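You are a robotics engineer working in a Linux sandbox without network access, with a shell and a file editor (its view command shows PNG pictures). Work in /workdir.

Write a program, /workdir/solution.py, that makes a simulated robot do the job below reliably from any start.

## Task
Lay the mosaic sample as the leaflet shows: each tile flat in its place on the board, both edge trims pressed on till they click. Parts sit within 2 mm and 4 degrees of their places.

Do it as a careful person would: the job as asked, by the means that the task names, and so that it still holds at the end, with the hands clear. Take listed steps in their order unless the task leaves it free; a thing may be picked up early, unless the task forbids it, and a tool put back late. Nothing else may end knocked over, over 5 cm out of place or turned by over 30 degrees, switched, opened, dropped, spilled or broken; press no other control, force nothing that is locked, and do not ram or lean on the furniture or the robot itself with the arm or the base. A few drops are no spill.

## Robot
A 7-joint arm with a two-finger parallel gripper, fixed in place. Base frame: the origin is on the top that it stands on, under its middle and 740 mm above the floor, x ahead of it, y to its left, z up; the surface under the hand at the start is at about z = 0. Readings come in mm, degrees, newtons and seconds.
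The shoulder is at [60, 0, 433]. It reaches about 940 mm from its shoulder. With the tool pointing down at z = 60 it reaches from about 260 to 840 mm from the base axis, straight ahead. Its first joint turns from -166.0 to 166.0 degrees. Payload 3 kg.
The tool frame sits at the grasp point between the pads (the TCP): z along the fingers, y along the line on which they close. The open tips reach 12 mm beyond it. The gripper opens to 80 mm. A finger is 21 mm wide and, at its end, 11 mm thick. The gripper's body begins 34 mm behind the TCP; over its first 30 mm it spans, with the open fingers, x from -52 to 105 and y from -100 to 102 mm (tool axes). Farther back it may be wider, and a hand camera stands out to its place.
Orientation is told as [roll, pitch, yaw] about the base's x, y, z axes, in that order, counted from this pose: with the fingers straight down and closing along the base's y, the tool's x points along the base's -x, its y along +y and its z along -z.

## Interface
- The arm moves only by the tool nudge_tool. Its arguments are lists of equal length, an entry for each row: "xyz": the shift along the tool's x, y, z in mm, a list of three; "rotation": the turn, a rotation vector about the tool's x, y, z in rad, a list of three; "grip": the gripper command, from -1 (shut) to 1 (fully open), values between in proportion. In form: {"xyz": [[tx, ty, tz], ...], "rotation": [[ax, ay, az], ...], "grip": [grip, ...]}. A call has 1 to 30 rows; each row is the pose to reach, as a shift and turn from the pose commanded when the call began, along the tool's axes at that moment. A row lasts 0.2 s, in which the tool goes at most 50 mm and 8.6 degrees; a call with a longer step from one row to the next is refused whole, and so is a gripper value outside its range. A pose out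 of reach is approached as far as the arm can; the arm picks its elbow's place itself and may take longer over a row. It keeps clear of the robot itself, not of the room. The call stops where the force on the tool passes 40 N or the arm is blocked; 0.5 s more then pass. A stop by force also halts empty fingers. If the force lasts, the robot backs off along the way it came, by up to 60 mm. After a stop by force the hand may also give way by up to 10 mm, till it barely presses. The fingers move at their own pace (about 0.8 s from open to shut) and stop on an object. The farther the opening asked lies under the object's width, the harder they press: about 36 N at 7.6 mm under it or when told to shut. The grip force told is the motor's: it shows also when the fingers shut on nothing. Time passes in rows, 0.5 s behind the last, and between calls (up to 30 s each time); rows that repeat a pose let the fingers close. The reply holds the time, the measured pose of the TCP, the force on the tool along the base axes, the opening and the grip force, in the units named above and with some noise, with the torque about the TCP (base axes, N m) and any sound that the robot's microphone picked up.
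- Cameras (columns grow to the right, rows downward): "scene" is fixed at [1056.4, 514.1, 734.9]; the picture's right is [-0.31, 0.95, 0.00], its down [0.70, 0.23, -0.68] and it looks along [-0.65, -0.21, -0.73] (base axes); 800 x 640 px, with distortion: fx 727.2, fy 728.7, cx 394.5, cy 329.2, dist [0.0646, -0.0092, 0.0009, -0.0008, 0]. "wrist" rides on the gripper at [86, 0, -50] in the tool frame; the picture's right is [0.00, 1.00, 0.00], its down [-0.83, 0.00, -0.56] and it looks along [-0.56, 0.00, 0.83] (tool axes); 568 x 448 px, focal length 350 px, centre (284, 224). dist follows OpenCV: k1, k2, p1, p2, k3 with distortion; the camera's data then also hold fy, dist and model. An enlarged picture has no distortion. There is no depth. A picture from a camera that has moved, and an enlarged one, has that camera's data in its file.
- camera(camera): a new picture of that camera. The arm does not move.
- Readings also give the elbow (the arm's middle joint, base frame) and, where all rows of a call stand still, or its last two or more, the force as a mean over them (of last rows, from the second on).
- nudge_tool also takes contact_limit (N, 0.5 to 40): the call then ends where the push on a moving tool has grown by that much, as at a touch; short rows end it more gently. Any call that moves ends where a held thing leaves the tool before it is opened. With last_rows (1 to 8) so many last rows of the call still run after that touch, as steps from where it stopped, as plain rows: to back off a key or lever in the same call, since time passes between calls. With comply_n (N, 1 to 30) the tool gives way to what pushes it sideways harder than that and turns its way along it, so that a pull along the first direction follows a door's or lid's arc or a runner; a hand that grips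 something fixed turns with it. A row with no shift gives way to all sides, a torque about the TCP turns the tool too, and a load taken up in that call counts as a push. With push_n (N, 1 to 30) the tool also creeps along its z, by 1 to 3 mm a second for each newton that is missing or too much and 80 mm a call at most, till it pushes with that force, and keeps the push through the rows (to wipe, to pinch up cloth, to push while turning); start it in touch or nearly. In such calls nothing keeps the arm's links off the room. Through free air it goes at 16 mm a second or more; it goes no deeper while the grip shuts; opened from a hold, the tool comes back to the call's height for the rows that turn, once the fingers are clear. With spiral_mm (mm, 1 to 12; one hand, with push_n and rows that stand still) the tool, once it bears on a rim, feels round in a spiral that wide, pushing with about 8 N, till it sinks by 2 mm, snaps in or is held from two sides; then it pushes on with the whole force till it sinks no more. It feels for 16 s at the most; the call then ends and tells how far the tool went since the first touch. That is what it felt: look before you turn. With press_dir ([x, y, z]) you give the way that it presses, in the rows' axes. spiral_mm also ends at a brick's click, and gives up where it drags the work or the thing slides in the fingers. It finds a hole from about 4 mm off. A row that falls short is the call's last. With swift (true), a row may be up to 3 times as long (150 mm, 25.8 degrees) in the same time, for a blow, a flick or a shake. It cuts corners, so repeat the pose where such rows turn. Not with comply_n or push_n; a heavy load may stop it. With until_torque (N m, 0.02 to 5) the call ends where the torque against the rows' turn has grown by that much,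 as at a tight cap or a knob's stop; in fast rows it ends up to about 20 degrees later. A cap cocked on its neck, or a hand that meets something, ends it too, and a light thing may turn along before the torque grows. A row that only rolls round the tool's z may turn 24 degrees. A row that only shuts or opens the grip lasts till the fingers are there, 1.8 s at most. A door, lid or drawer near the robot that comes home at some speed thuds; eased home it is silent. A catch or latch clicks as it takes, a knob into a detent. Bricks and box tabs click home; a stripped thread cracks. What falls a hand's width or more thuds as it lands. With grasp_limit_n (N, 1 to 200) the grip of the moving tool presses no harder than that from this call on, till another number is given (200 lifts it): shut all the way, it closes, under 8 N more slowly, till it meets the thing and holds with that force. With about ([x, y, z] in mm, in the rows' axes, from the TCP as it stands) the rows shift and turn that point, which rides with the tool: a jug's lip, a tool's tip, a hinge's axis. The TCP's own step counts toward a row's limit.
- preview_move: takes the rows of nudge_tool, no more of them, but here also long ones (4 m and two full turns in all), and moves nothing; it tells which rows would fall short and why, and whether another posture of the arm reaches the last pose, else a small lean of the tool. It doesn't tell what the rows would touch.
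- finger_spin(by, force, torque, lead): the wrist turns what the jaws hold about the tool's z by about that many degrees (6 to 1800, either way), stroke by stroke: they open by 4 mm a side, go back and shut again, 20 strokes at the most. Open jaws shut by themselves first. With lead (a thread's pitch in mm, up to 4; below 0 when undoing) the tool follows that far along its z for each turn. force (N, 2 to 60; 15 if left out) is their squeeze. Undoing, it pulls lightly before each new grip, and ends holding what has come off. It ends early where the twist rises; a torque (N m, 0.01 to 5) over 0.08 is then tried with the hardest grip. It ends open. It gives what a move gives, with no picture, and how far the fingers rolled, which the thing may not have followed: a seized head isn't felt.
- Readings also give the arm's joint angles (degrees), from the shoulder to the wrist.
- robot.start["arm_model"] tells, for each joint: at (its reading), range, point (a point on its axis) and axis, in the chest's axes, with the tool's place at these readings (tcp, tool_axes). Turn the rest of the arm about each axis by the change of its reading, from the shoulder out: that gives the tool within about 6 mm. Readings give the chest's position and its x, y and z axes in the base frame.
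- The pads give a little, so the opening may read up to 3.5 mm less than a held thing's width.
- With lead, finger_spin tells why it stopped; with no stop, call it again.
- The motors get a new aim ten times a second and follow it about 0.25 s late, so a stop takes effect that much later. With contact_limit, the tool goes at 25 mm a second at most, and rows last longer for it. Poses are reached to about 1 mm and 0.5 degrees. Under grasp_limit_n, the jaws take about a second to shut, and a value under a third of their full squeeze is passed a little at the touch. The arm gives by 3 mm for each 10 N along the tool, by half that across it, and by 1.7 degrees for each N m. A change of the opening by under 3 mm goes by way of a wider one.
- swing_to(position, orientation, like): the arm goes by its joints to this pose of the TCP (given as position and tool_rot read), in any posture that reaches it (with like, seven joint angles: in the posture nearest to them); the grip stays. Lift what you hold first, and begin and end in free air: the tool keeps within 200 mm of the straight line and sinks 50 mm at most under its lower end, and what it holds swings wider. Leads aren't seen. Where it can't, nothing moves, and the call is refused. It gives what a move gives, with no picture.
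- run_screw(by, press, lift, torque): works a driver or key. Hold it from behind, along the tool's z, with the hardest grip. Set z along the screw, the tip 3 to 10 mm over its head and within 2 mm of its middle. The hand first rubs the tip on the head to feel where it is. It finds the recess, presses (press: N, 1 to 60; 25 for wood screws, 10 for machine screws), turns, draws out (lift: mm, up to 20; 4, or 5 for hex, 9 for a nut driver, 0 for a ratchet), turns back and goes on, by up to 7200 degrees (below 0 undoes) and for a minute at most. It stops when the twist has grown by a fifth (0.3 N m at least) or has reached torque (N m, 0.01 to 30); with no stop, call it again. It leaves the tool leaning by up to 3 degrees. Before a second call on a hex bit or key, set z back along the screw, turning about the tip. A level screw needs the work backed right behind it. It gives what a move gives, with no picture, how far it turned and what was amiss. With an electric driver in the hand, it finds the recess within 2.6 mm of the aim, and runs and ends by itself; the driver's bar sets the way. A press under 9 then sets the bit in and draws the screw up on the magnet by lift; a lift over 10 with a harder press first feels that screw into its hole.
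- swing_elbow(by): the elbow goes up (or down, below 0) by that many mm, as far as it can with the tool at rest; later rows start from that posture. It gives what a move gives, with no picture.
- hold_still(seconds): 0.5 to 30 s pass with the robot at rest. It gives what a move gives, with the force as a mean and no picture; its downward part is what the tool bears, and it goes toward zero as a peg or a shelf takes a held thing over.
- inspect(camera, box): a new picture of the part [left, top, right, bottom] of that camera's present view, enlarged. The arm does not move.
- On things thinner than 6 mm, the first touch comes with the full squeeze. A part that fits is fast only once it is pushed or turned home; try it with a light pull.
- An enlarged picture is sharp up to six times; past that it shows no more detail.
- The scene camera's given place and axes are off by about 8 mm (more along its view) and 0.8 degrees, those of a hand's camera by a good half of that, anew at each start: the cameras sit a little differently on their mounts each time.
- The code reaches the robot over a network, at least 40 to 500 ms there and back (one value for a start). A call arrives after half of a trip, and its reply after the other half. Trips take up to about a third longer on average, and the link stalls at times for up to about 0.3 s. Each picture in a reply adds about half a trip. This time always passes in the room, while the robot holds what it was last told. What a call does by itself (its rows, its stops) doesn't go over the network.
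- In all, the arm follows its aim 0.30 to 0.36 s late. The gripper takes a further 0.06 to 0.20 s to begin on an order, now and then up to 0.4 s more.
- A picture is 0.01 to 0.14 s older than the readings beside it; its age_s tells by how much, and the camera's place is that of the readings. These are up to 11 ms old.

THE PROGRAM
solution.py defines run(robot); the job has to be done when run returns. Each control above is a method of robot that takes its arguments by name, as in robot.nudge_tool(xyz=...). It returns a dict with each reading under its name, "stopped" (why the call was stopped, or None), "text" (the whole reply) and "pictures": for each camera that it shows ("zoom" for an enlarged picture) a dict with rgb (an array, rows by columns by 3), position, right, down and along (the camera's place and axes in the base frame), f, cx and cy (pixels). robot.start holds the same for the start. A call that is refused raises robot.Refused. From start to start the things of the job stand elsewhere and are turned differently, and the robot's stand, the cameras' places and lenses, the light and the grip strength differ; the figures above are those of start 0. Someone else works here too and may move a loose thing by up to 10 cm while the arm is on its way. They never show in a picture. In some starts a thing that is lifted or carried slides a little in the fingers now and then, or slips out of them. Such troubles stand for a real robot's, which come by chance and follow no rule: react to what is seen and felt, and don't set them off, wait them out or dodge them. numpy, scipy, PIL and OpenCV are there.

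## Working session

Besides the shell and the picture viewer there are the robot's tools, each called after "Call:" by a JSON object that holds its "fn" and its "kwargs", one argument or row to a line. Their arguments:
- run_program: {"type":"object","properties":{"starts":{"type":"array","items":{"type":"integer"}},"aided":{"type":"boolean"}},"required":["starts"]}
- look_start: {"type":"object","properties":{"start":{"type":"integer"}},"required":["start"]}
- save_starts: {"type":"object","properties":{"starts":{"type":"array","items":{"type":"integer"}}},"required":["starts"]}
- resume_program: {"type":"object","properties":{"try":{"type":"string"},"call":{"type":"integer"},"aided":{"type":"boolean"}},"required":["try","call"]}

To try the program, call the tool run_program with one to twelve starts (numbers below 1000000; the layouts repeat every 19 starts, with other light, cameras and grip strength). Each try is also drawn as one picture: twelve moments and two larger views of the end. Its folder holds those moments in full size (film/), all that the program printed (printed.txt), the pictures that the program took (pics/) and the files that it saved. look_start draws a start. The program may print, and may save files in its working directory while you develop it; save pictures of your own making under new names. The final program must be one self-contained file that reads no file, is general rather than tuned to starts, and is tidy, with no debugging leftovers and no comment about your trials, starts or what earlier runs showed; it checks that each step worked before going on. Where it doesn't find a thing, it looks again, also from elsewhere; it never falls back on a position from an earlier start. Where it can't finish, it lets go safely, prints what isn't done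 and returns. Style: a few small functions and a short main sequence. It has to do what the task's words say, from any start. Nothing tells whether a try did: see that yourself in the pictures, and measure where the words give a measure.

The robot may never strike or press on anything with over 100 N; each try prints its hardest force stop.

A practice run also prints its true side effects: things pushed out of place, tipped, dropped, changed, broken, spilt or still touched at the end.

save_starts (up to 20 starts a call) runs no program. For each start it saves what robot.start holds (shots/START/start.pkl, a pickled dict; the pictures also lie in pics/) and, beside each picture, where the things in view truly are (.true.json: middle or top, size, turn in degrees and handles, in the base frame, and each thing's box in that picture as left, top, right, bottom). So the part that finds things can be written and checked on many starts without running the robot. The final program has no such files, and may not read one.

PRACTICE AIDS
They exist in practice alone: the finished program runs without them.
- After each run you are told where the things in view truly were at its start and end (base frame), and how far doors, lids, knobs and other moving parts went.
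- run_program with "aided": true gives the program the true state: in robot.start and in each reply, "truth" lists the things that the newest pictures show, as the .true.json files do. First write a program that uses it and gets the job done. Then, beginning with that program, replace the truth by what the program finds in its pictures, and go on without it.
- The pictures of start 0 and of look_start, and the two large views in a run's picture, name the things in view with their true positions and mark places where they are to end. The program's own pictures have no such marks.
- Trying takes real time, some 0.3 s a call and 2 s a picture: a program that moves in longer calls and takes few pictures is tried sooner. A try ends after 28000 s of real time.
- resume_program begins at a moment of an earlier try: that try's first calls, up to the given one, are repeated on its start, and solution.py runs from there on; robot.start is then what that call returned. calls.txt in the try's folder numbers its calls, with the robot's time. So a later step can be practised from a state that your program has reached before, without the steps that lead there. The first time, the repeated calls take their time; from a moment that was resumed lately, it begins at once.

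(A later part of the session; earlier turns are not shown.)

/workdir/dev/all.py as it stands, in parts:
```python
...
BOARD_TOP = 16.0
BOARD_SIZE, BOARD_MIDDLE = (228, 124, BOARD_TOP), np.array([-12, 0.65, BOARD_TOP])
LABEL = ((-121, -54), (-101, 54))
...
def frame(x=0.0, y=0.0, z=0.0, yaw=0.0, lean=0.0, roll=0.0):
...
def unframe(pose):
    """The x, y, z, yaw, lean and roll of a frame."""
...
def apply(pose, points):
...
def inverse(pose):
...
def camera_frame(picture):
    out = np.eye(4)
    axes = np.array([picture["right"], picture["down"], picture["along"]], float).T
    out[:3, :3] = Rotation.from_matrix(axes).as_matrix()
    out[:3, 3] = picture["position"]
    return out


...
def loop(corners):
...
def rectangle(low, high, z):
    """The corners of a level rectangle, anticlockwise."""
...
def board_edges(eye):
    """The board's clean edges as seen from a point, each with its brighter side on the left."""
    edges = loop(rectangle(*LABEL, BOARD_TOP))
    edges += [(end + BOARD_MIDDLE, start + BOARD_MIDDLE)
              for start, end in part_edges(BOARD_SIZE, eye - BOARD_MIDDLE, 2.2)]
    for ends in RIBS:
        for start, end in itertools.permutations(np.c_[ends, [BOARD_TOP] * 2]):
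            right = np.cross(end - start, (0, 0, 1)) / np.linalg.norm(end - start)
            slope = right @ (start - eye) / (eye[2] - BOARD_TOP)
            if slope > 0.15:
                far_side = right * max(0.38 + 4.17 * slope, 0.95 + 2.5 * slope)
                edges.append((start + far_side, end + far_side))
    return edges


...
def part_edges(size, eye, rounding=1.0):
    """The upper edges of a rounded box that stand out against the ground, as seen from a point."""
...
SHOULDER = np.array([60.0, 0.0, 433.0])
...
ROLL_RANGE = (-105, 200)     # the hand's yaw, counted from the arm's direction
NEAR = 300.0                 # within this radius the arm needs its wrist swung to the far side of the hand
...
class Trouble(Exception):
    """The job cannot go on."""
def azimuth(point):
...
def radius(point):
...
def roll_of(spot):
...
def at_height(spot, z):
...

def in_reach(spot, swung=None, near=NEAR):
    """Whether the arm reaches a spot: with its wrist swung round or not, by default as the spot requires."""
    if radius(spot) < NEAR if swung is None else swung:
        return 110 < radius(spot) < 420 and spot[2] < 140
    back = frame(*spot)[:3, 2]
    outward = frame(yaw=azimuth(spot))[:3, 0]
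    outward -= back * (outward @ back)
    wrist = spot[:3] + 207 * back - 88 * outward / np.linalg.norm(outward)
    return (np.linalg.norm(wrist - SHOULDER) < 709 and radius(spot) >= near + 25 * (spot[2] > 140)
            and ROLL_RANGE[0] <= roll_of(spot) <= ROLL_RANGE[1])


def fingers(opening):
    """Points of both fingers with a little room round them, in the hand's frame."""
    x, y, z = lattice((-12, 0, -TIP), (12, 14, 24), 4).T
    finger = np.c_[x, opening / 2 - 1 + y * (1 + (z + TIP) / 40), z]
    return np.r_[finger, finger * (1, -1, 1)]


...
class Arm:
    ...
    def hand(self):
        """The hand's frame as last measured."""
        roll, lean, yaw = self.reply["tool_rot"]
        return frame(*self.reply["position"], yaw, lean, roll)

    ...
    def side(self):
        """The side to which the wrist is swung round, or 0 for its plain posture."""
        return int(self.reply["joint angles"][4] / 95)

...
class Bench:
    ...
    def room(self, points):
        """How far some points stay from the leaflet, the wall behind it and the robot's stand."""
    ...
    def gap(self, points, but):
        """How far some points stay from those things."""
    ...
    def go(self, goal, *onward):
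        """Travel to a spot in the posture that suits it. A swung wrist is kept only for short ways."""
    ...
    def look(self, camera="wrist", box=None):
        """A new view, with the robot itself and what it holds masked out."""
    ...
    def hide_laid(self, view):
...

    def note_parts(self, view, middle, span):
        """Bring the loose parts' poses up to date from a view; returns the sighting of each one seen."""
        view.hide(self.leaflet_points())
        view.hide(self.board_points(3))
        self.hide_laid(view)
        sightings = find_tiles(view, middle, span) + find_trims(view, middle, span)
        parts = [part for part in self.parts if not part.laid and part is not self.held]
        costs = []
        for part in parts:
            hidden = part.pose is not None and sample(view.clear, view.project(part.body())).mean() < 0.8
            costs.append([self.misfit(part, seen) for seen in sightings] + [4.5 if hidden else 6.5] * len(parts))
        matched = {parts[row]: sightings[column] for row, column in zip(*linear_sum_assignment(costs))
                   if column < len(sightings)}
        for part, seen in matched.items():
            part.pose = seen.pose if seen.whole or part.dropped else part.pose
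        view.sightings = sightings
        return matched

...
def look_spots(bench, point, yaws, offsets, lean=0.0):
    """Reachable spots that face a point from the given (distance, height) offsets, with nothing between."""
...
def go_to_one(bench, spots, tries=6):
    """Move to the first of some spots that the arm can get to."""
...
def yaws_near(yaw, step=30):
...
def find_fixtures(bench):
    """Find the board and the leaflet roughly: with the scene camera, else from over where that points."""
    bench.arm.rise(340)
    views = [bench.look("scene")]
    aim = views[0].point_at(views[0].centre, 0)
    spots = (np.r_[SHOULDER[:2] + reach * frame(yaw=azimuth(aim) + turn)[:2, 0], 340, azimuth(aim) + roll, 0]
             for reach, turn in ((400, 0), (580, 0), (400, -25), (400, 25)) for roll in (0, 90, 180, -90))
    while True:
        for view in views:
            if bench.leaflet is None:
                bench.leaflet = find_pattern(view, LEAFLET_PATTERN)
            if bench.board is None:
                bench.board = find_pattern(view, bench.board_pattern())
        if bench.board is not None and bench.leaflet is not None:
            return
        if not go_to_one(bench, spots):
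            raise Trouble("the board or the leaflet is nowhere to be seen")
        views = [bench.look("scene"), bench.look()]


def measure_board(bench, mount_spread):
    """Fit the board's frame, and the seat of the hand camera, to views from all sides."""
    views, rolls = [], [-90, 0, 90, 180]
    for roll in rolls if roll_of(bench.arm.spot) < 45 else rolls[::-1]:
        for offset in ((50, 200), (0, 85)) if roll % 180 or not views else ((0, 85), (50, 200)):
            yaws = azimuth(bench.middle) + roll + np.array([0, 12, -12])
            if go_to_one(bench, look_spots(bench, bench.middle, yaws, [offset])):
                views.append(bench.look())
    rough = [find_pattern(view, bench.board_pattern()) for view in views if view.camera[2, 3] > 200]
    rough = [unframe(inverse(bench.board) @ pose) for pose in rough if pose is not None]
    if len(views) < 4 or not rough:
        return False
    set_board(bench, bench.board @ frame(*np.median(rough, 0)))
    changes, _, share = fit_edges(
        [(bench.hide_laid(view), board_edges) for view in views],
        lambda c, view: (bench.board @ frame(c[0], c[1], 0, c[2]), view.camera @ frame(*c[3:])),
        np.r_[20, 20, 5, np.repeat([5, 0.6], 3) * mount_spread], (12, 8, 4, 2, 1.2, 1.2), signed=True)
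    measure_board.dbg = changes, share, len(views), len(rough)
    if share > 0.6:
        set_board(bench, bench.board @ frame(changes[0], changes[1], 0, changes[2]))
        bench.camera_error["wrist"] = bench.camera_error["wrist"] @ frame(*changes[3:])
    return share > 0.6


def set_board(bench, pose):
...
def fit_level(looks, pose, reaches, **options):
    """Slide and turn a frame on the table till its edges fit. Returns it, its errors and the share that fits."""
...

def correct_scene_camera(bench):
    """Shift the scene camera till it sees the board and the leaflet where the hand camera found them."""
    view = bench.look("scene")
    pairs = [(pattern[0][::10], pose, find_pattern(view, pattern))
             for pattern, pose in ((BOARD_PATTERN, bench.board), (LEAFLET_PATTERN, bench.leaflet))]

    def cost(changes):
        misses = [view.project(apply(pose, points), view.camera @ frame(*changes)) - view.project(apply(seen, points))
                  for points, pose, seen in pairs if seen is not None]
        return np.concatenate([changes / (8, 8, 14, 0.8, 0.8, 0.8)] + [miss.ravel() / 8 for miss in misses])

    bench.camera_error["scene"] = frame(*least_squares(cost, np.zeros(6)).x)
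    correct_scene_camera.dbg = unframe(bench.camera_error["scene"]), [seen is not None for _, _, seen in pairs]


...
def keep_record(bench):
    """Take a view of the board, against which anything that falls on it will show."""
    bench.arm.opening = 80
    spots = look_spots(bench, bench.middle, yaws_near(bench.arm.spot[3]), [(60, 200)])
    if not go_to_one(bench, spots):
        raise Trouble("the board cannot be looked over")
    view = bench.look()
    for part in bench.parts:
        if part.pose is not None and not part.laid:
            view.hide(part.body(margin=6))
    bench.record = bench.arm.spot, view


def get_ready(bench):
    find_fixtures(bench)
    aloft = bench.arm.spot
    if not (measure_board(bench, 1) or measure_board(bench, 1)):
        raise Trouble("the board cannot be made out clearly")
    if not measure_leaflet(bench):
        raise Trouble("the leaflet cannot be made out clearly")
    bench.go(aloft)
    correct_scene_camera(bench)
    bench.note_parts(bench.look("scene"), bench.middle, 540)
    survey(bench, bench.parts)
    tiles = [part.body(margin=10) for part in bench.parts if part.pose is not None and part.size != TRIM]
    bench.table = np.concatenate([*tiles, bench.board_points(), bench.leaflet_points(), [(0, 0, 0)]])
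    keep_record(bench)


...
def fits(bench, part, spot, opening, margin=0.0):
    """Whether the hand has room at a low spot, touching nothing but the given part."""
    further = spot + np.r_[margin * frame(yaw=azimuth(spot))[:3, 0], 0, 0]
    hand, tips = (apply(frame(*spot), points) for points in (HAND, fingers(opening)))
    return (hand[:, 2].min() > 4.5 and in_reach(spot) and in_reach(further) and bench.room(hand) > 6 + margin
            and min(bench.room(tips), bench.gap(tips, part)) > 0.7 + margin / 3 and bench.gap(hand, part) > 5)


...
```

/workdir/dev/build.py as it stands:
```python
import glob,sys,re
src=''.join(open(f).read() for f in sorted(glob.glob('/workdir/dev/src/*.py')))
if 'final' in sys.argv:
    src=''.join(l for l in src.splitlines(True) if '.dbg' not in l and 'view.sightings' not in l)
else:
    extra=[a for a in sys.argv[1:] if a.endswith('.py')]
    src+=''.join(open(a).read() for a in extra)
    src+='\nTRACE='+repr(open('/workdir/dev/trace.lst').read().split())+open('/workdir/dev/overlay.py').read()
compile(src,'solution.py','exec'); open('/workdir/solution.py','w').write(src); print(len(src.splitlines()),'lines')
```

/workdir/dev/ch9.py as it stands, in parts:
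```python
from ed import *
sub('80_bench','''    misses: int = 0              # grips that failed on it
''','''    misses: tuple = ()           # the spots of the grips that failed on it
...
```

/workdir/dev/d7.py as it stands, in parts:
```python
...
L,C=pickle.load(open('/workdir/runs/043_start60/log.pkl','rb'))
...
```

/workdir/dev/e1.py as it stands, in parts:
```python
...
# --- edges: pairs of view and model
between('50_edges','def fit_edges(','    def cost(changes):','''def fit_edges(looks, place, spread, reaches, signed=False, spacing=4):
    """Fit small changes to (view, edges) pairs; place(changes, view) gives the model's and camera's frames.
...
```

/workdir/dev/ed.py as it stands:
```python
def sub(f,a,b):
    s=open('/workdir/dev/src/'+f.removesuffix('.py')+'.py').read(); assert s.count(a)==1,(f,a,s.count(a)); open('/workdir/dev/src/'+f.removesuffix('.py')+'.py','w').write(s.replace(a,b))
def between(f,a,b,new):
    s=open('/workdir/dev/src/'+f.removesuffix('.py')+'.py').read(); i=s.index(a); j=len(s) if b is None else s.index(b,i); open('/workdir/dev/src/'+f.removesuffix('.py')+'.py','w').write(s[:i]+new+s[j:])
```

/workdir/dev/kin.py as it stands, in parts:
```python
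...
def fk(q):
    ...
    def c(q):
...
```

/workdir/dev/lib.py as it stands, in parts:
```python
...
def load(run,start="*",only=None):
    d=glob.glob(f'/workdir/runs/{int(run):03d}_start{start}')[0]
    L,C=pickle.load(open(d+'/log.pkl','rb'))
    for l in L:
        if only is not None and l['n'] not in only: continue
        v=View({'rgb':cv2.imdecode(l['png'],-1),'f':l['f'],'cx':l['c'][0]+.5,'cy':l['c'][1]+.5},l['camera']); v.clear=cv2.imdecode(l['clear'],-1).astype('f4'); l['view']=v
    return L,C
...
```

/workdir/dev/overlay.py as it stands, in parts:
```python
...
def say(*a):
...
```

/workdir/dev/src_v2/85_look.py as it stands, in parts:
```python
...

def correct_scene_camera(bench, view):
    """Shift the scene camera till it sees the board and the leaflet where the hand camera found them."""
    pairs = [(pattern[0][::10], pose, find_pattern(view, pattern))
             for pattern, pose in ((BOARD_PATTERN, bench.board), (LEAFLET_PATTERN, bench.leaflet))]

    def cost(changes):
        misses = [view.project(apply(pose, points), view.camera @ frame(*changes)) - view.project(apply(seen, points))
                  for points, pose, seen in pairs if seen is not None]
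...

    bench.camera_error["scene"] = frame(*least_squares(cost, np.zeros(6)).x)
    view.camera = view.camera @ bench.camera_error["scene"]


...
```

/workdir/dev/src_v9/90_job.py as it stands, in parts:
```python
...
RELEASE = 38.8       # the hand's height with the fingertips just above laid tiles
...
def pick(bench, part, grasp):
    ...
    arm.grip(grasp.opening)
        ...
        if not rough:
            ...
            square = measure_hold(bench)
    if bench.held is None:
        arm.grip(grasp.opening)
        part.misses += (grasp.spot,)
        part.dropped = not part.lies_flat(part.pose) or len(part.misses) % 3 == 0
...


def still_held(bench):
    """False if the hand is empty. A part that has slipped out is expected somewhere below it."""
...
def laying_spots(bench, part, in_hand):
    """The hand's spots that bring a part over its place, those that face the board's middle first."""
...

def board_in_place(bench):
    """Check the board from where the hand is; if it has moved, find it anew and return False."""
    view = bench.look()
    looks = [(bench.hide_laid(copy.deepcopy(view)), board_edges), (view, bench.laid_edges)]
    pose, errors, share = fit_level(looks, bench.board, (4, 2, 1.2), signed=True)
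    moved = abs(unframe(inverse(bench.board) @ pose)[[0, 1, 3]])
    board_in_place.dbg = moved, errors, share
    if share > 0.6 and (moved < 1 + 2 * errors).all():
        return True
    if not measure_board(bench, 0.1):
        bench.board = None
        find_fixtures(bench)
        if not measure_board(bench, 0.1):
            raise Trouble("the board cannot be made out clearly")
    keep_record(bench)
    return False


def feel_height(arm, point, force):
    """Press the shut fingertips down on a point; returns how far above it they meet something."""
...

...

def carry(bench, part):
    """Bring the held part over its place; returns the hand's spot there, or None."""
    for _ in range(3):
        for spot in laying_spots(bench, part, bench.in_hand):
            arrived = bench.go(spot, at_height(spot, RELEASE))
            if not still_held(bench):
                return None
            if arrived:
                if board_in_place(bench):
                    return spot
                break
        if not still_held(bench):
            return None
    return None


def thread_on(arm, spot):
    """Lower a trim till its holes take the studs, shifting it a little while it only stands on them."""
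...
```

```bash
cd /workdir/dev; cat kin.py | head -40; cat > m4.py <<'E'
from lib import *
class B(Bench):
    def __init__(s): pass
b=B()
def dh(a,d,al,th):
    ca,sa,ct,st=np.cos(al),np.sin(al),np.cos(th),np.sin(th)
    return np.array([[ct,-st,0,a],[st*ca,ct*ca,-sa,-d*sa],[st*sa,ct*sa,ca,d*ca],[0,0,0,1]])
for d in sorted(glob.glob('/workdir/runs/04[2-5]_start*')):
    try: L,C=pickle.load(open(d+'/log.pkl','rb'))
    except Exception: continue
    lf=L[-1]['leaflet']; b.leaflet=lf
    tr=[(l['n'],t['centre'],t['yaw']) for l in L for t in l['truth'] or [] if t['name']=='leaflet']
    mv=[(n,np.subtract(c,tr[0][1]).tolist()) for (n,c,y),(n0,c0,y0) in zip(tr[1:],tr) if c!=c0]
    best=[]
    for n,tag,r in C:
        if abs(r['joint angles'][4])>60: continue
        h=frame(*r['position'],r['tool_rot'][2],r['tool_rot'][1],r['tool_rot'][0]); p=h[:3,3]
        back=h[:3,2]; out=frame(yaw=r['joint angles'][0]*0+azimuth(p))[:3,0]; out=out-back*(out@back); out/=np.linalg.norm(out)
        left=np.cross(back,out); w=p+207*back-88*out
        res=[]
        for s in (1,-1):
            x,y,z=apply(inverse(lf),w+s*80*left)
            si,co=np.sin(np.radians(28)),np.cos(np.radians(28))
            o=np.array([z*si-y*co,abs(x)-210,z-265]); res.append(min(np.linalg.norm(o.clip(0)),223-y))
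        best.append((res,n,r['joint angles'][4]))
    a=min(best,key=lambda q:q[0][0]); c=min(best,key=lambda q:q[0][1])
    print(d[-12:],'left %.0f n%d j5 %.0f'%(a[0][0],a[1],a[2]),'right %.0f n%d'%(c[0][1],c[1]),mv[:3],flush=True)
E
timeout 500 python3 m4.py
```

```text
from lib import *
M=pickle.load(open('/workdir/shots/1/start.pkl','rb'))['arm_model']
def fk(q):
    T=np.eye(4); pts=[]
    for a,p,ax,qq in zip(M['at'],M['point'],M['axis'],q):
        pts.append(apply(T,p)+(0,0,433))
        R=np.eye(4); R[:3,:3]=Rotation.from_rotvec(np.radians(qq-a)*np.array(ax)/np.linalg.norm(ax)).as_matrix(); R[:3,3]=p-R[:3,:3]@p
        T=T@R
    E=np.eye(4); E[:3,:3]=np.array(M['tool_axes']).T; E[:3,3]=M['tcp']
    return frame(z=433)@T@E@TOOL_AXES,np.array(pts)
LO,HI=np.array(M['range']).T
def ik(H,like,w=1e-3):
    def c(q):
        D=inverse(H)@fk(q)[0]; return np.r_[D[:3,3],Rotation.from_matrix(D[:3,:3]).as_rotvec()*300,w*(q-like)]
    r=least_squares(c,np.clip(like,LO+1e-3,HI-1e-3),bounds=(LO,HI)); return r.x,np.linalg.norm(r.fun[:6])
if __name__=='__main__':
  for q in ([-105.6, 26.4, 59.0, 140.7, -44.3, 32.9, -108.1],[-123.5, 9.3, 76.0, 159.5, -26.4, 20.3, -19.8],[-136.9, 48.9, 82.4, 153.5, -74.6, 50.5, 11.2],[-126.2, -43.0, 98.0, 154.1, 71.1, 45.9, -85.9],[-138.7, 13.8, 128.7, 147.1, -31.1, 42.7, -84.0],[-78.4, 2.5, 41.4, 159.7, -5.6, 18.4, 4.1]):
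    q=np.array(q); H,P=fk(q); u=unframe(H); az=azimuth(u)
    q2,e=ik(H,np.array([az,15,0,145,0,20,az-u[3]]),1e-2)
    D=np.array([unframe(inverse(H)@fk(q+(q2-q)*k)[0]) for k in np.linspace(0,1,21)])
    print(u.round(),'elbow off',(frame(yaw=-az)[:3,:3]@(P[3]-SHOULDER)).round(),q2.round(),'dev',D.min(0).round(),D.max(0).round())
042_start110 left 228 n1466 j5 39 right 91 n1467 []
042_start111 left 141 n519 j5 -29 right 268 n519 []
042_start112 left 90 n442 j5 -31 right 231 n442 []
042_start114 left 119 n1277 j5 -22 right 238 n1277 []
042_start115 left 126 n363 j5 -46 right 264 n363 []
042_start116 left 95 n56 j5 -44 right 237 n56 []
042_start117 left 105 n974 j5 -31 right 242 n974 []
/043_start59 left 95 n55 j5 -20 right 236 n55 []
/043_start60 left 105 n5919 j5 -1 right 242 n5919 []
/043_start61 left 79 n841 j5 -12 right 219 n841 []
/043_start66 left 120 n1415 j5 -31 right 260 n1415 []
/043_start67 left 125 n750 j5 -31 right 254 n750 []
/043_start69 left 66 n328 j5 -59 right 203 n443 []
/043_start70 left 198 n745 j5 25 right 71 n745 []
/043_start72 left 226 n676 j5 7 right 89 n677 []
044_start120 left 221 n384 j5 47 right 80 n384 []
044_start121 left 115 n356 j5 -24 right 227 n76 []
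044_start123 left 121 n452 j5 -9 right 261 n452 []
044_start124 left 124 n647 j5 -15 right 252 n647 []
044_start125 left 80 n786 j5 -37 right 221 n786 []
044_start126 left 70 n219 j5 -15 right 204 n219 []
044_start127 left 200 n599 j5 26 right 70 n355 []
044_start128 left 127 n575 j5 -8 right 268 n575 []
044_start129 left 241 n605 j5 19 right 103 n605 []
045_start130 left 141 n342 j5 -24 right 269 n342 []
045_start131 left 91 n290 j5 -25 right 232 n290 []
045_start132 left 147 n600 j5 9 right 284 n600 []
045_start133 left 119 n581 j5 10 right 238 n581 []
045_start134 left 126 n338 j5 -46 right 264 n338 []
045_start135 left 95 n57 j5 -29 right 236 n57 []
045_start136 left 103 n788 j5 -43 right 240 n788 []
045_start137 left 38 n1 j5 0 right 182 n1 [(604, [1.0, 3.0, 0.0])]
045_start138 left 84 n290 j5 -33 right 223 n290 []
045_start144 left 81 n253 j5 -25 right 223 n253 []
```

```bash
cd /workdir/dev; python3 - <<'E'
from kin import *
L,C=load(45,137,set()); lf=L[-1]['leaflet']
for n,tag,r in C:
    if n in (1,38,44,45,594,597,598,599,600,601,603,606):
        H,P=fk(np.array(r['joint angles'])); w=P[5]
        e=P[3]; f=(w-e)/np.linalg.norm(w-e)
        left=np.cross((0,0,1),w-SHOULDER); left/=np.linalg.norm(left)
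        out=[]
        for back in (0,60,120):
            x,y,z=apply(inverse(lf),w+80*left-back*f)
            si,co=np.sin(np.radians(28)),np.cos(np.radians(28))
            o=np.array([z*si-y*co,abs(x)-210,z-265]); out.append((round(np.linalg.norm(o.clip(0))),round(y)))
        print(n,apply(inverse(lf),w).round(),out)
E
```

```text
1 [-158.  113.  547.] [(297, 185), (340, 163), (388, 141)]
38 [-156.  117.  546.] [(295, 189), (331, 180), (375, 171)]
44 [-152.  110.  546.] [(297, 183), (336, 169), (382, 155)]
45 [-158.  120.  547.] [(295, 191), (335, 176), (381, 160)]
594 [  82. -102.  381.] [(231, -23), (266, -14), (304, -5)]
597 [183. -33. 246.] [(74, 47), (97, 48), (132, 49)]
598 [183. -33. 246.] [(74, 47), (97, 48), (132, 49)]
599 [183. -35. 223.] [(65, 45), (85, 46), (115, 47)]
600 [156. -47. 223.] [(76, 33), (97, 34), (128, 36)]
601 [157. -47. 267.] [(96, 33), (126, 35), (165, 36)]
603 [ 23. -79. 378.] [(211, 0), (251, 10), (294, 20)]
606 [ 58. -62. 251.] [(102, 18), (127, 25), (167, 32)]
```

```bash
cd /workdir/dev; cat > ch10.py <<'E'
from ed import *
sub('10_kit','np.array([-12, 0.65, BOARD_TOP])','np.array([-12, 0, BOARD_TOP])')
sub('50_edges','''    """The board's clean edges as seen from a point, each with its brighter side on the left."""
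    edges = loop(rectangle(*LABEL, BOARD_TOP))
    edges += [(end + BOARD_MIDDLE, start + BOARD_MIDDLE)
              for start, end in part_edges(BOARD_SIZE, eye - BOARD_MIDDLE, 2.2)]
''','''    """The edges of the board's label, ends and ribs as seen from a point, each with its brighter side on the left."""
    edges = loop(rectangle(*LABEL, BOARD_TOP))
    edges += [(end + BOARD_MIDDLE, start + BOARD_MIDDLE)
              for start, end in part_edges(BOARD_SIZE, eye - BOARD_MIDDLE, 2.2) if abs(end - start)[0] < 1]
''')
sub('80_bench','''    def note_parts(self''','''    def board_looks(self, view):
        """The (view, edges) pairs by which the board is fitted."""
        return [(self.hide_laid(copy.deepcopy(view)), board_edges), (view, self.laid_edges)]

    def note_parts(self''')
sub('85_look','''    """Find the board and the leaflet roughly: with the scene camera, else from over where that points."""''','''    """Find the board and the leaflet roughly, if need be also with the hand camera. Returns the last scene view."""''')
sub('85_look','''            return
        if not go_to_one(bench, spots):''','''            return views[0]
        if not go_to_one(bench, spots):''')
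sub('85_look','[(bench.hide_laid(view), board_edges) for view in views],','[look for view in views for look in bench.board_looks(view)],')
sub('85_look','''def correct_scene_camera(bench):''','''def correct_scene_camera(bench, view):''')
sub('85_look','''    view = bench.look("scene")
    pairs =''','''    pairs =''')
sub('85_look','''    correct_scene_camera.dbg''','''    view.camera = view.camera @ bench.camera_error["scene"]
    correct_scene_camera.dbg''')
sub('85_look','''    bench.arm.opening = 80
    spots = look_spots(bench, bench.middle, yaws_near(bench.arm.spot[3]), [(60, 200)])''','''    if bench.held is None:
        bench.arm.opening = 80
    spots = look_spots(bench, bench.middle, yaws_near(bench.arm.spot[3]), [(60, 200)])''')
sub('85_look','''    find_fixtures(bench)
    aloft = bench.arm.spot
''','''    overview = find_fixtures(bench)
''')
sub('85_look','''    bench.go(aloft)
    correct_scene_camera(bench)
    bench.note_parts(bench.look("scene"), bench.middle, 540)
''','''    correct_scene_camera(bench, overview)
    bench.note_parts(overview, bench.middle, 540)
''')
between('90_job','def board_in_place','def feel_height','''def board_in_place(bench):
    """Check from where the hand is that the board has not moved."""
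    pose, errors, share = fit_level(bench.board_looks(bench.look()), bench.board, (4, 2, 1.2), signed=True)
    moved = abs(unframe(inverse(bench.board) @ pose)[[0, 1, 3]])
    board_in_place.dbg = moved, errors, share
    return share > 0.6 and (moved < 1.2 + 2 * errors).all()


def find_board_anew(bench):
    if not measure_board(bench, 0.1):
        bench.board = None
        find_fixtures(bench)
        if not measure_board(bench, 0.1):
            raise Trouble("the board cannot be made out clearly")
    if bench.held is None or still_held(bench):
        keep_record(bench)


''')
between('90_job','def carry','def thread_on','''def carry(bench, part):
    """Bring the held part over its place; returns the hand's spot there, or None."""
    for _ in range(3):
        spots = laying_spots(bench, part, bench.in_hand)
        spot = next((spot for spot in spots if still_held(bench) and bench.go(spot, at_height(spot, RELEASE))), None)
        if spot is None or not still_held(bench):
            return None
        if board_in_place(bench):
            return spot
        find_board_anew(bench)
    return None


''')
sub('90_job','''    board_in_place(bench)
    for part in bench.parts:
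        press_home''','''    if not board_in_place(bench):
        find_board_anew(bench)
    for part in bench.parts:
        press_home''')
E
python3 ch10.py; cat trace.lst; grep -n "def carry" -A14 src/90_job.py
```

```text
find_fixtures measure_board measure_leaflet correct_scene_camera -survey sight shove rake take_rake pick measure_hold board_in_place -feel_height -place -carry press_home set_down find_dropped fit_freely change_on_board swap_trims free_up -keep_record thread_on -check_work
402:def carry(bench, part):
403-    """Bring the held part over its place; returns the hand's spot there, or None."""
404-    for _ in range(3):
405-        spots = laying_spots(bench, part, bench.in_hand)
406-        spot = next((spot for spot in spots if still_held(bench) and bench.go(spot, at_height(spot, RELEASE))), None)
407-        if spot is None or not still_held(bench):
408-            return None
409-        if board_in_place(bench):
410-            return spot
411-        find_board_anew(bench)
412-    return None
413-
414-
415-def thread_on(arm, spot):
416-    """Lower a trim till its holes take the studs, shifting it a little while it only stands on them."""
```

```bash
cd /workdir/dev; cat x_off.py; cat x_only.py; python3 build.py; timeout 200 python3 t11.py 16 | tail -15; grep -l "board_in_place  -> False" /workdir/runs/*/trace.txt | head -30
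```

```text
_carry0 = carry; _RNG = np.random.default_rng(); _SEEN = set()
def carry(bench, part):
    spot = _carry0(bench, part)
    if spot is not None and part.size != TRIM and id(part) not in _SEEN:
        _SEEN.add(id(part)); d = np.r_[apply(frame(yaw=_RNG.uniform(0, 360)), (_RNG.uniform(1.2, 2.6), 0, 0)), _RNG.normal(), 0]
        say('OFFSET', apply(frame(yaw=-unframe(bench.board)[3]), d[:3])[:2], d[3]); spot = spot + d
    return spot

_lay0 = lay
def lay(bench, part):
    if part.size != TRIM and (part.pose is None or box_distance(part.pose[:2, 3], STAND[0][0][:2], STAND[0][1][:2]) < 28 or part is bench.parts[0]):
        _lay0(bench, part)
def check_work(bench): raise Trouble('dev end')
_rake0 = rake
def rake(bench, part):
    bench.look(); bench.look('scene')
    _f = Arm.follow
    def follow(self, path, **k):
        r = _f(self, path, **k)
        if k.get('contact_limit') and self.spot[2] < 60: bench.look(); bench.look('scene')
        return r
    Arm.follow = follow
    try: _rake0(bench, part)
    finally: Arm.follow = _f
1821 lines
16 wall from shoulder 519
   0 white long tile [222. -13.] r163 pinch n8 off [0. 0.] twist 15 lean 0 rel 164 open 67 room 10 -> [320.   0.] r482 dyaw 3 1.0s
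   2 teal long tile [179. 125.] r173 pinch n8 off [-0.  0.] twist 0 lean -25 rel 139 open 37 room 8 -> [300. 100.] r476 dyaw -18 1.8s
   7 black long tile [247. 225.] r293 pinch n8 off [ 0. -0.] twist 10 lean 0 rel 82 open 66 room 6 -> [60. -0.] r334 dyaw -8 0.2s
/workdir/runs/015_start7/trace.txt
/workdir/runs/024_start27/trace.txt
/workdir/runs/035_start80/trace.txt
/workdir/runs/036_start93/trace.txt
/workdir/runs/043_start66/trace.txt
/workdir/runs/045_start130/trace.txt
```

```bash
cd /workdir/runs; grep -H "board_in_place  -> False" 015_start7/trace.txt 024_start27/trace.txt 035_start80/trace.txt 036_start93/trace.txt 043_start66/trace.txt | sed -E 's/ +/ /g' | cut -c1-150; cd ../dev; echo "find_board_anew" >> trace.lst; cat > x_board.py <<'E'

_carry0 = carry; _RNG = np.random.default_rng(); _AT = {int(k) for k in _RNG.choice(12, 2, replace=False)}
def carry(bench, part):
    k = bench.parts.index(part)
    if k in _AT:
        _AT.discard(k); d = apply(frame(yaw=_RNG.uniform(0, 360)), (_RNG.choice([4, 25, 60, 100]), 0, 0))
        say('BOARD OFFSET', d); set_board(bench, frame(*d) @ bench.board @ frame(yaw=_RNG.uniform(-12, 12)))
    return _carry0(bench, part)
E
python3 build.py x_board.py
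```

```text
015_start7/trace.txt: 485 633 board_in_place -> False ([0.87 1.22 0.99] [0.35 0.18 0.14] 0.72) 
024_start27/trace.txt: 533 1079 board_in_place -> False ([0.12 1.32 0.17] [0.04 0.09 0.07] 0.96) [4.7]
035_start80/trace.txt:1039 1647 board_in_place -> False ([0. 0. 0.] [4. 4. 4.] 0.00) 
035_start80/trace.txt:1250 1972 board_in_place -> False ([0. 0. 0.] [4. 4. 4.] 0.00) 
036_start93/trace.txt: 301 452 board_in_place -> False ([1.77 0.83 0.31] [0.09 0.08 0.09] 1.00) 
043_start66/trace.txt:1451 2528 board_in_place -> False ([2.13 0.27 0.7 ] [0.08 0.13 0.11] 1.00) 
1829 lines
```

Call:
{"fn": "run_program", "kwargs": {
  "starts": [130,137,149,156],
  "aided": true
}}

```text
start 130: the program ran to its end; ended at 1395 s after 910 calls; force stops 0; side effects: none; picture: runs/046_start130/film.png
truly, at the start (base frame, mm): sample board middle [379.0, -21.0, 11.0], turned 179.0 degrees; large mosaic tile middle [485.0, 253.0, 5.0], turned 73.0 degrees; long mosaic tile middle [222.0, -13.0, 5.0], turned -126.0 degrees; small mosaic tile middle [628.0, 232.0, 5.0], turned 124.0 degrees; long mosaic tile middle [179.0, 125.0, 5.0], turned -175.0 degrees; long mosaic tile middle [639.0, 10.0, 5.0], turned 14.0 degrees; large mosaic tile middle [381.0, 212.0, 5.0], turned -33.0 degrees; long mosaic tile middle [247.0, 225.0, 5.0], turned 32.0 degrees; small mosaic tile middle [249.0, 159.0, 5.0], turned 95.0 degrees; small mosaic tile middle [464.0, 172.0, 5.0], turned -131.0 degrees; long mosaic tile middle [574.0, 155.0, 5.0], turned 171.0 degrees; edge trim middle [421.0, 103.0, 6.0], turned 3.0 degrees; edge trim middle [741.0, 50.0, 6.0], turned 119.0 degrees
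truly, at the end (base frame, mm): sample board middle [379.0, -21.0, 11.0], turned 179.0 degrees; large mosaic tile middle [431.0, -35.0, 21.0], turned -1.0 degrees; long mosaic tile middle [432.0, 4.0, 21.0], turned 179.0 degrees; small mosaic tile middle [392.0, -47.0, 21.0], turned -1.0 degrees; long mosaic tile middle [393.0, -8.0, 21.0], turned 89.0 degrees; long mosaic tile middle [353.0, -47.0, 21.0], turned 178.0 degrees; large mosaic tile middle [354.0, -8.0, 21.0], turned -1.0 degrees; long mosaic tile middle [314.0, -33.0, 21.0], turned 89.0 degrees; small mosaic tile middle [315.0, 7.0, 21.0], turned 89.0 degrees; small mosaic tile middle [288.0, -45.0, 21.0], turned -91.0 degrees; long mosaic tile middle [289.0, -6.0, 21.0], turned -91.0 degrees; edge trim middle [368.0, 27.0, 22.0], turned -1.0 degrees; edge trim middle [366.0, -69.0, 22.0], turned 179.0 degrees; leaflet middle [378.0, 414.0, 133.0], turned 4.0 degrees
All tiles and both trims are laid.
calls 910 pics 89 real 883 cpu 26 mem 192

start 137: the program ran to its end; ended at 1227 s after 904 calls; force stops 0; side effects: none; picture: runs/046_start137/film.png
truly, at the start (base frame, mm): sample board middle [518.0, -291.0, 11.0], turned -101.0 degrees; large mosaic tile middle [786.0, -361.0, 5.0], turned -7.0 degrees; long mosaic tile middle [104.0, -240.0, 5.0], turned 106.0 degrees; small mosaic tile middle [639.0, -165.0, 5.0], turned 90.0 degrees; long mosaic tile middle [301.0, -377.0, 5.0], turned 19.0 degrees; long mosaic tile middle [702.0, -239.0, 5.0], turned 29.0 degrees; large mosaic tile middle [350.0, -250.0, 5.0], turned -117.0 degrees; long mosaic tile middle [228.0, -215.0, 5.0], turned 4.0 degrees; small mosaic tile middle [175.0, -170.0, 5.0], turned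 125.0 degrees; small mosaic tile middle [702.0, -178.0, 5.0], turned -33.0 degrees; long mosaic tile middle [778.0, -194.0, 5.0], turned 152.0 degrees; edge trim middle [630.0, -97.0, 6.0], turned -158.0 degrees; edge trim middle [430.0, -102.0, 6.0], turned -28.0 degrees; leaflet middle [462.0, 83.0, 133.0], turned -2.0 degrees
truly, at the end (base frame, mm): sample board middle [518.0, -291.0, 11.0], turned -101.0 degrees; large mosaic tile middle [541.0, -242.0, 21.0], turned -11.0 degrees; long mosaic tile middle [503.0, -234.0, 21.0], turned 79.0 degrees; small mosaic tile middle [547.0, -282.0, 21.0], turned 79.0 degrees; long mosaic tile middle [508.0, -275.0, 21.0], turned -11.0 degrees; long mosaic tile middle [539.0, -321.0, 21.0], turned -100.0 degrees; large mosaic tile middle [501.0, -314.0, 21.0], turned 169.0 degrees; long mosaic tile middle [519.0, -357.0, 21.0], turned 169.0 degrees; small mosaic tile middle [481.0, -349.0, 21.0], turned -102.0 degrees; small mosaic tile middle [527.0, -385.0, 21.0], turned -101.0 degrees; long mosaic tile middle [488.0, -377.0, 21.0], turned 169.0 degrees; edge trim middle [563.0, -312.0, 22.0], turned -101.0 degrees; edge trim middle [469.0, -294.0, 22.0], turned -101.0 degrees; leaflet middle [464.0, 89.0, 133.0], turned -1.0 degrees
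All tiles and both trims are laid.
calls 904 pics 115 real 832 cpu 21 mem 203

start 149: the program ran to its end; ended at 1258 s after 861 calls; force stops 0; side effects: none; picture: runs/046_start149/film.png
truly, at the start (base frame, mm): sample board middle [379.0, -21.0, 11.0], turned 179.0 degrees; large mosaic tile middle [485.0, 253.0, 5.0], turned 73.0 degrees; long mosaic tile middle [222.0, -13.0, 5.0], turned -126.0 degrees; small mosaic tile middle [628.0, 232.0, 5.0], turned 124.0 degrees; long mosaic tile middle [179.0, 125.0, 5.0], turned -175.0 degrees; long mosaic tile middle [639.0, 10.0, 5.0], turned 14.0 degrees; large mosaic tile middle [381.0, 212.0, 5.0], turned -33.0 degrees; long mosaic tile middle [247.0, 225.0, 5.0], turned 32.0 degrees; small mosaic tile middle [249.0, 159.0, 5.0], turned 95.0 degrees; small mosaic tile middle [464.0, 172.0, 5.0], turned -131.0 degrees; long mosaic tile middle [574.0, 155.0, 5.0], turned 171.0 degrees; edge trim middle [421.0, 103.0, 6.0], turned 3.0 degrees; edge trim middle [741.0, 50.0, 6.0], turned 119.0 degrees
truly, at the end (base frame, mm): sample board middle [379.0, -21.0, 11.0], turned 179.0 degrees; large mosaic tile middle [431.0, -35.0, 21.0], turned -1.0 degrees; long mosaic tile middle [432.0, 4.0, 21.0], turned 179.0 degrees; small mosaic tile middle [392.0, -48.0, 21.0], turned -1.0 degrees; long mosaic tile middle [393.0, -9.0, 21.0], turned 89.0 degrees; long mosaic tile middle [353.0, -46.0, 21.0], turned 179.0 degrees; large mosaic tile middle [354.0, -7.0, 21.0], turned -1.0 degrees; long mosaic tile middle [314.0, -33.0, 21.0], turned 89.0 degrees; small mosaic tile middle [315.0, 6.0, 21.0], turned 89.0 degrees; small mosaic tile middle [288.0, -45.0, 21.0], turned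 -2.0 degrees; long mosaic tile middle [289.0, -6.0, 21.0], turned 89.0 degrees; edge trim middle [366.0, -69.0, 22.0], turned -1.0 degrees; edge trim middle [368.0, 27.0, 22.0], turned 179.0 degrees; leaflet middle [378.0, 414.0, 133.0], turned 4.0 degrees
All tiles and both trims are laid.
calls 861 pics 91 real 810 cpu 23 mem 194

start 156: the program ran to its end; ended at 1392 s after 857 calls; force stops 0; side effects: none; picture: runs/046_start156/film.png
truly, at the start (base frame, mm): sample board middle [518.0, -291.0, 11.0], turned -101.0 degrees; large mosaic tile middle [786.0, -361.0, 5.0], turned -7.0 degrees; long mosaic tile middle [104.0, -240.0, 5.0], turned 106.0 degrees; small mosaic tile middle [639.0, -165.0, 5.0], turned 90.0 degrees; long mosaic tile middle [301.0, -377.0, 5.0], turned 19.0 degrees; long mosaic tile middle [702.0, -239.0, 5.0], turned 29.0 degrees; large mosaic tile middle [350.0, -250.0, 5.0], turned -117.0 degrees; long mosaic tile middle [228.0, -215.0, 5.0], turned 4.0 degrees; small mosaic tile middle [175.0, -170.0, 5.0], turned 125.0 degrees; small mosaic tile middle [702.0, -178.0, 5.0], turned -33.0 degrees; long mosaic tile middle [778.0, -194.0, 5.0], turned 152.0 degrees; edge trim middle [630.0, -97.0, 6.0], turned -158.0 degrees; edge trim middle [430.0, -102.0, 6.0], turned -28.0 degrees; leaflet middle [462.0, 83.0, 133.0], turned -2.0 degrees
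truly, at the end (base frame, mm): sample board middle [518.0, -291.0, 11.0], turned -101.0 degrees; large mosaic tile middle [541.0, -242.0, 21.0], turned -11.0 degrees; long mosaic tile middle [502.0, -234.0, 21.0], turned 79.0 degrees; small mosaic tile middle [546.0, -283.0, 21.0], turned 79.0 degrees; long mosaic tile middle [508.0, -275.0, 21.0], turned -11.0 degrees; long mosaic tile middle [539.0, -321.0, 21.0], turned -101.0 degrees; large mosaic tile middle [501.0, -314.0, 21.0], turned 169.0 degrees; long mosaic tile middle [519.0, -357.0, 21.0], turned 169.0 degrees; small mosaic tile middle [480.0, -350.0, 21.0], turned -101.0 degrees; small mosaic tile middle [527.0, -385.0, 21.0], turned -101.0 degrees; long mosaic tile middle [489.0, -378.0, 21.0], turned 170.0 degrees; edge trim middle [563.0, -312.0, 22.0], turned 79.0 degrees; edge trim middle [469.0, -294.0, 22.0], turned 79.0 degrees; leaflet middle [462.0, 83.0, 133.0], turned -2.0 degrees
All tiles and both trims are laid.
calls 857 pics 102 real 863 cpu 21 mem 212
```

```bash
cd /workdir/dev; for s in 130 137 149 156; do echo "== $s"; ./an.sh 46 $s 140 | grep -v previews | head -40; done
```

```text
== 130
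 20 32 measure_board 1 -> True ([ 3.02 -1.18 0.14 -1.53 4.17 -3.94 -0.43 0.08 0.13] 0.99 5 1) 
 26 42 noted 11 missing (white long tile)
 54 80 pick white long tile G[221.8 -13.3 16.4 149.6 -12. ] o64.81812228969167 -> False 
 63 98 set_down -> None 
 77 119 BOARD OFFSET [-47.93 -87.77 0. ]
 80 123 board_in_place -> False ([0.13 0.87 8.19] [3.96 0.57 0.3 ] 0.17) 
 127 214 measure_board 0.10 -> True ([ 1.41 -1.46 -0.04 0.03 0.16 0.13 0.02 -0.02 0.06] 0.99 5 1) [5.0]
 130 219 find_board_anew -> None [5.2]
 221 359 pick teal long tile G[179.5 124.9 17.8 185.9 -25. ] o37.0 -> False 
 230 378 set_down -> None 
 491 767 pick black long tile G[248.4 224.8 14.5 131.7 0. ] o66.2494879839376 -> False 
 496 776 set_down -> None 
 570 883 BOARD OFFSET [ 0.88 -3.9 0. ]
 577 894 board_in_place -> False ([0.22 4.2 7.7 ] [0.08 0.1 0.11] 1.00) 
 600 927 measure_board 0.10 -> True ([ 1.1 1.37 -0.23 -0.07 0.05 -0.03 0.02 0.04 0.01] 0.95 6 2) 
 605 936 find_board_anew -> None 
 710 1086 STOP place/thread_on the force on the tool changed by as much (383.00 26.70 39.30) (-0.40 0.80 0.40) 13.70
 720 1101 thread_on [382.95 26.47 58. 179.09 0. ] -> None ((1.50 0) 37.80) 
 765 1167 STOP place/thread_on the force on the tool changed by as much (381.80 -67.80 40.90) (0.70 -0.30 0.40) 13.30
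 768 1173 thread_on [381.35 -68.52 58. 179.09 0. ] -> None ((1.50 0) 37.90) 
== 137
 31 37 measure_board 1 -> True ([ 2.32 -0.14 -0.39 1.03 -1.8 -0.71 0.03 -0.19 0.22] 0.99 8 4) 
 95 133 pick blue large tile G[ 785.6 -360.3 17.4 173.1 20. ] o63.00000000000001 -> False 
 100 141 set_down -> None 
 292 386 BOARD OFFSET [1.54 3.69 0. ]
 295 390 board_in_place -> False ([4.09 0.89 3.94] [0.09 0.06 0.06] 0.89) 
 323 421 measure_board 0.10 -> True ([ 1.03 0.07 -0.05 0.31 -0.04 0.21 -0.08 -0.11 0.01] 0.97 8 4) 
 326 424 find_board_anew -> None 
 386 499 pick blue small tile G[ 175.1 -169.9 16.4 125.5 -12. ] o37.0 -> False 
 391 507 set_down -> None 
 410 535 pick blue small tile G[ 236.5 -290.1 15.5 123.2 0. ] o37 -> False 
 603 802 swap_trims gold edge trim -> True 
 652 875 swap_trims gold edge trim -> False 
 658 887 shove gold edge trim <generator object pushes at 0x7ff97a46c7c0> -> True 
 669 904 BOARD OFFSET [21.55 97.65 0. ]
 672 908 board_in_place -> False ([2.51 2.1 2.97] [0.16 0.15 0.16] 0.39) 
 700 939 measure_board 0.10 -> False 
 755 1011 measure_board 0.10 -> True ([ 1.23 -0.75 1.46 0.01 0.14 0.15 0.15 -0.02 0.01] 0.93 8 2) 
 758 1014 find_board_anew -> None 
== 149
 25 38 measure_board 1 -> True ([-0.54 3.98 -0.31 -0.3 -2.71 2.49 -0.08 -0.05 0.21] 1.00 6 1) 
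 54 83 pick white long tile G[221.5 -13.6 16.4 149.2 -12. ] o64.81812228969167 -> False 
 63 101 set_down -> None 
 177 260 pick teal long tile G[179.6 124.7 17.8 185.8 -25. ] o37.0 -> False 
 187 280 set_down -> None 
 413 611 pick black long tile G[247.8 224.5 14.5 131.6 0. ] o66.2494879839376 -> False 
 418 619 set_down -> None 
 500 729 BOARD OFFSET [ 72.74 -68.63 0. ]
 503 733 board_in_place -> False ([0.6 3.88 0.35] [0.23 0.25 0.26] 0.19) 
 529 766 measure_board 0.10 -> True ([ 0.74 1.74 0.27 0.15 -0.15 0.28 0.1 -0.05 -0.02] 0.97 8 4) 
 534 780 find_board_anew -> None 
 580 848 BOARD OFFSET [-2.3 24.89 0. ]
 587 861 board_in_place -> False ([2.07 1.28 5.87] [0.13 0.13 0.28] 0.38) 
 610 891 measure_board 0.10 -> True ([ 1.07 1.35 -0.15 -0.2 0.01 0.13 -0.05 0.04 -0. ] 0.94 6 2) 
 617 907 find_board_anew -> None 
 673 981 STOP place/thread_on the force on the tool changed by as much (382.00 27.10 37.80) (-0.20 0.20 0.40) 13.60
 718 1044 STOP place/thread_on the force on the tool changed by as much (380.60 -68.90 38.00) (-0.60 -0.80 0.80) 13.50
== 156
 33 48 measure_board 1 -> True ([ 0.37 -0.03 -0.52 -2.71 0.73 1.72 -0.02 0.44 0.17] 0.98 8 3) 
 38 58 noted 11 missing (gold edge trim)
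 42 67 noted 6 missing (gold edge trim)
 43 67 noted 11 missing (gold edge trim)
 48 77 noted 6 missing (gold edge trim)
 49 77 noted 2 missing (gold edge trim)
 52 85 noted 5 missing (gold edge trim)
 117 198 pick blue large tile G[ 785.6 -360.6 17.4 172.9 20. ] o63.00000000000001 -> False 
 122 208 set_down -> None 
 367 585 pick blue small tile G[ 175.6 -170.3 16.4 125.3 -12. ] o37.0 -> False 
 372 596 set_down -> None 
 441 709 BOARD OFFSET [-95.7 29. 0. ]
 448 723 board_in_place -> False ([0.4 2.39 6.19] [0.32 0.18 0.53] 0.11) 
 478 767 measure_board 0.10 -> True ([ 1.06 1.11 0.04 0.18 -0.09 0.35 0.16 -0.09 -0.06] 0.94 8 4) 
 481 771 find_board_anew -> None 
 612 971 swap_trims gold edge trim -> True 
 629 1003 BOARD OFFSET [-2.74 2.91 0. ]
 632 1006 board_in_place -> False ([2.58 3.45 4.94] [0.09 0.06 0.05] 0.97) 
 658 1045 measure_board 0.10 -> True ([ 2.79 -1.78 7.5 -0.22 -0.13 0.05 -0.09 0.1 -0.03] 0.92 8 1) 
 661 1050 find_board_anew -> None 
 692 1102 swap_trims gold edge trim -> False 
 699 1121 shove gold edge trim <generator object pushes at 0x7f58d58407c0> -> True 
```

```bash
cd /workdir/dev; (timeout 280 python3 t11.py > /tmp/before.txt); cat > ch11.py <<'E'
from ed import *
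between('70_arm','def in_reach','def fingers','''def wrist_at(spot, aside=0.0):
    """Where the wrist is in the arm's plain posture, or a point to its left, where the forearm bulges."""
    back = frame(*spot)[:3, 2]
    left = np.cross(back, frame(yaw=azimuth(spot))[:3, 0])
    return spot[:3] + 207 * back + (aside * left - 88 * np.cross(left, back)) / np.linalg.norm(left)


def in_reach(spot, swung=None, near=NEAR):
    """Whether the arm reaches a spot: with its wrist swung round or not, by default as the spot requires."""
    if radius(spot) < NEAR if swung is None else swung:
        return 110 < radius(spot) < 420 and spot[2] < 140
    return (np.linalg.norm(wrist_at(spot) - SHOULDER) < 709 and radius(spot) >= near + 25 * (spot[2] > 140)
            and ROLL_RANGE[0] <= roll_of(spot) <= ROLL_RANGE[1])


''')
sub('90_job','''            and min(bench.room(tips), bench.gap(tips, part)) > 0.7 + margin / 3 and bench.gap(hand, part) > 5)''',
'''            and min(bench.room(tips), bench.gap(tips, part)) > 0.7 + margin / 3 and bench.gap(hand, part) > 5
            and (radius(spot) < NEAR or bench.room(wrist_at(spot, 80)[None]) > 72))''')
E
python3 ch11.py; (timeout 280 python3 t11.py > /tmp/after.txt); diff <(sed -E 's/ [0-9.]+s$//' /tmp/before.txt) <(sed -E 's/ [0-9.]+s$//' /tmp/after.txt); wc -l /tmp/before.txt /tmp/after.txt; cat t11.py; grep -i -B1 -A1 "trim" /tmp/after.txt | cut -c1-170
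```

```text
43c43,44
<    3 black small tile [484. -73.] r430 pinch n8 off [-3.  0.] twist 0 lean 28 rel -72 open 31 room 22 -> [40. -0.] r470 dyaw 1
---
>    3 black small tile [484. -73.] r430 pinch n8 off [-3.  0.] twist 0 lean 28 rel -72 open 31 room 22 -> [ 20. -40.] r458 dyaw -4
>    4 white large tile [428. -90.] r379 pinch n8 off [6. 0.] twist 0 lean 0 rel 100 open 63 room 40 -> [60.  0.] r437 dyaw 2
   63 /tmp/before.txt
   64 /tmp/after.txt
  127 total
from t10 import *
for s in map(int,sys.argv[1:]) if sys.argv[1:] else range(19):
    b=fake_bench(s); out=[]
    print(s,'wall from shoulder %.0f'%(LEAFLET_DEPTH+30-apply(inverse(b.leaflet),SHOULDER)[1]))
    for i,p in enumerate(b.parts):
        if not grasps(b,p,p.pose):
            t=time.time(); G=list(itertools.islice(pinches(b,p),8)); c=p.pose[:3,3]
            if G:
                g=G[0]; q=unframe(inverse(p.pose)@frame(*g.spot)); res='pinch n%d off %s twist %.0f lean %.0f rel %.0f open %.0f room %.0f'%(len(G),q[:2].round(),wrap(q[3],90),g.spot[4],g.spot[3]-azimuth(g.spot),g.opening,b.hand_room(g.spot))
                old=b.arm.spot,b.arm.reply; b.arm.spot=at_height(g.spot,CARRY); b.arm.reply=dict(gripper_width=g.opening-14); b.held=p; b.in_hand=inverse(frame(*g.spot))@p.pose
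                f=next(free_patches(b),None); res+=' NOROOM' if f is None else ' -> %s r%.0f dyaw %.0f'%((f[1][:2,3]-c[:2]).round(),radius(f[1][:3,3]),f[0][3]-g.spot[3])
                b.held=None; b.arm.spot,b.arm.reply=old
            else:
                P=list(itertools.islice(pushes(b,p),4)); res='push n%d lean %.0f d %.0f'%(len(P),P[0][0][4],np.linalg.norm(P[0][-1][:2]-P[0][0][:2])) if P else 'NONE'
            print('  ',i,p,c[:2].round(),'r%.0f'%radius(c),res,'%.1fs'%(time.time()-t))
        p.laid=True; p.pose=b.board@p.place
   9 teal small tile [570. 632.] r812 pinch n8 off [0. 0.] twist -5 lean 20 rel 200 open 39 room 10 -> [ -60. -100.] r697 dyaw -1 0.4s
   10 gold edge trim [407. 533.] r636 push n4 lean -10 d 60 4.0s
1 wall from shoulder 235
--
   9 teal small tile [675. 519.] r805 pinch n8 off [-0.  0.] twist 0 lean 20 rel 158 open 37 room 156 -> [-80. -60.] r705 dyaw 0 0.3s
   11 gold edge trim [346. 447.] r531 pinch n8 off [66. -0.] twist 5 lean 0 rel -10 open 30 room 7 -> [ -2. -38.] r498 dyaw -2 0.8s
4 wall from shoulder 224
   1 blue large tile [ 786. -360.] r810 pinch n8 off [0. 0.] twist -0 lean 20 rel 199 open 63 room 216 -> [-100.   40.] r703 dyaw -1 0.5s
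   10 gold edge trim [630. -97.] r578 pinch n8 off [44.  0.] twist 0 lean 0 rel 34 open 28 room 9 -> [ 81. -41.] r665 dyaw -2 0.4s
5 wall from shoulder 213
--
   5 grey long tile [229.  26.] r171 pinch n8 off [0. 0.] twist -5 lean 0 rel 201 open 65 room 7 -> [120. 160.] r344 dyaw -16 0.5s
   10 gold edge trim [171. 173.] r206 pinch n8 off [88.  0.] twist 5 lean 0 rel 27 open 30 room 7 -> [94. 78.] r324 dyaw 38 1.3s
7 wall from shoulder 384
--
   9 teal small tile [495. 651.] r783 pinch n8 off [0. 0.] twist -0 lean 12 rel 200 open 37 room 83 -> [-80. -60.] r689 dyaw 3 0.2s
   11 gold edge trim [376. 663.] r734 pinch n8 off [-33.   0.] twist -0 lean 0 rel 5 open 28 room 8 -> [  1. -40.] r699 dyaw -1 0.2s
11 wall from shoulder 276
--
   5 grey long tile [ 838. -151.] r793 pinch n8 off [-0.  0.] twist 0 lean 12 rel 193 open 37 room 96 -> [-100.  -20.] r699 dyaw -3 0.3s
   11 gold edge trim [505. -32.] r446 pinch n8 off [87.  0.] twist 0 lean 0 rel 196 open 28 room 6 -> [  1. -49.] r453 dyaw -6 0.7s
12 wall from shoulder 178
--
   5 grey long tile [ 53. 276.] r276 pinch n8 off [-0. -0.] twist -10 lean 0 rel 185 open 42 room 8 -> [20. 60.] r336 dyaw -4 0.2s
   11 gold edge trim [381. 104.] r337 push n4 lean -20 d 45 3.5s
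14 wall from shoulder 306
--
   5 grey long tile [233. 154.] r232 pinch n8 off [ 0. -0.] twist -5 lean 0 rel 173 open 39 room 12 -> [ 40. 100.] r331 dyaw 8 0.2s
   11 gold edge trim [456.  51.] r399 push n4 lean -20 d 60 3.9s
16 wall from shoulder 519
```

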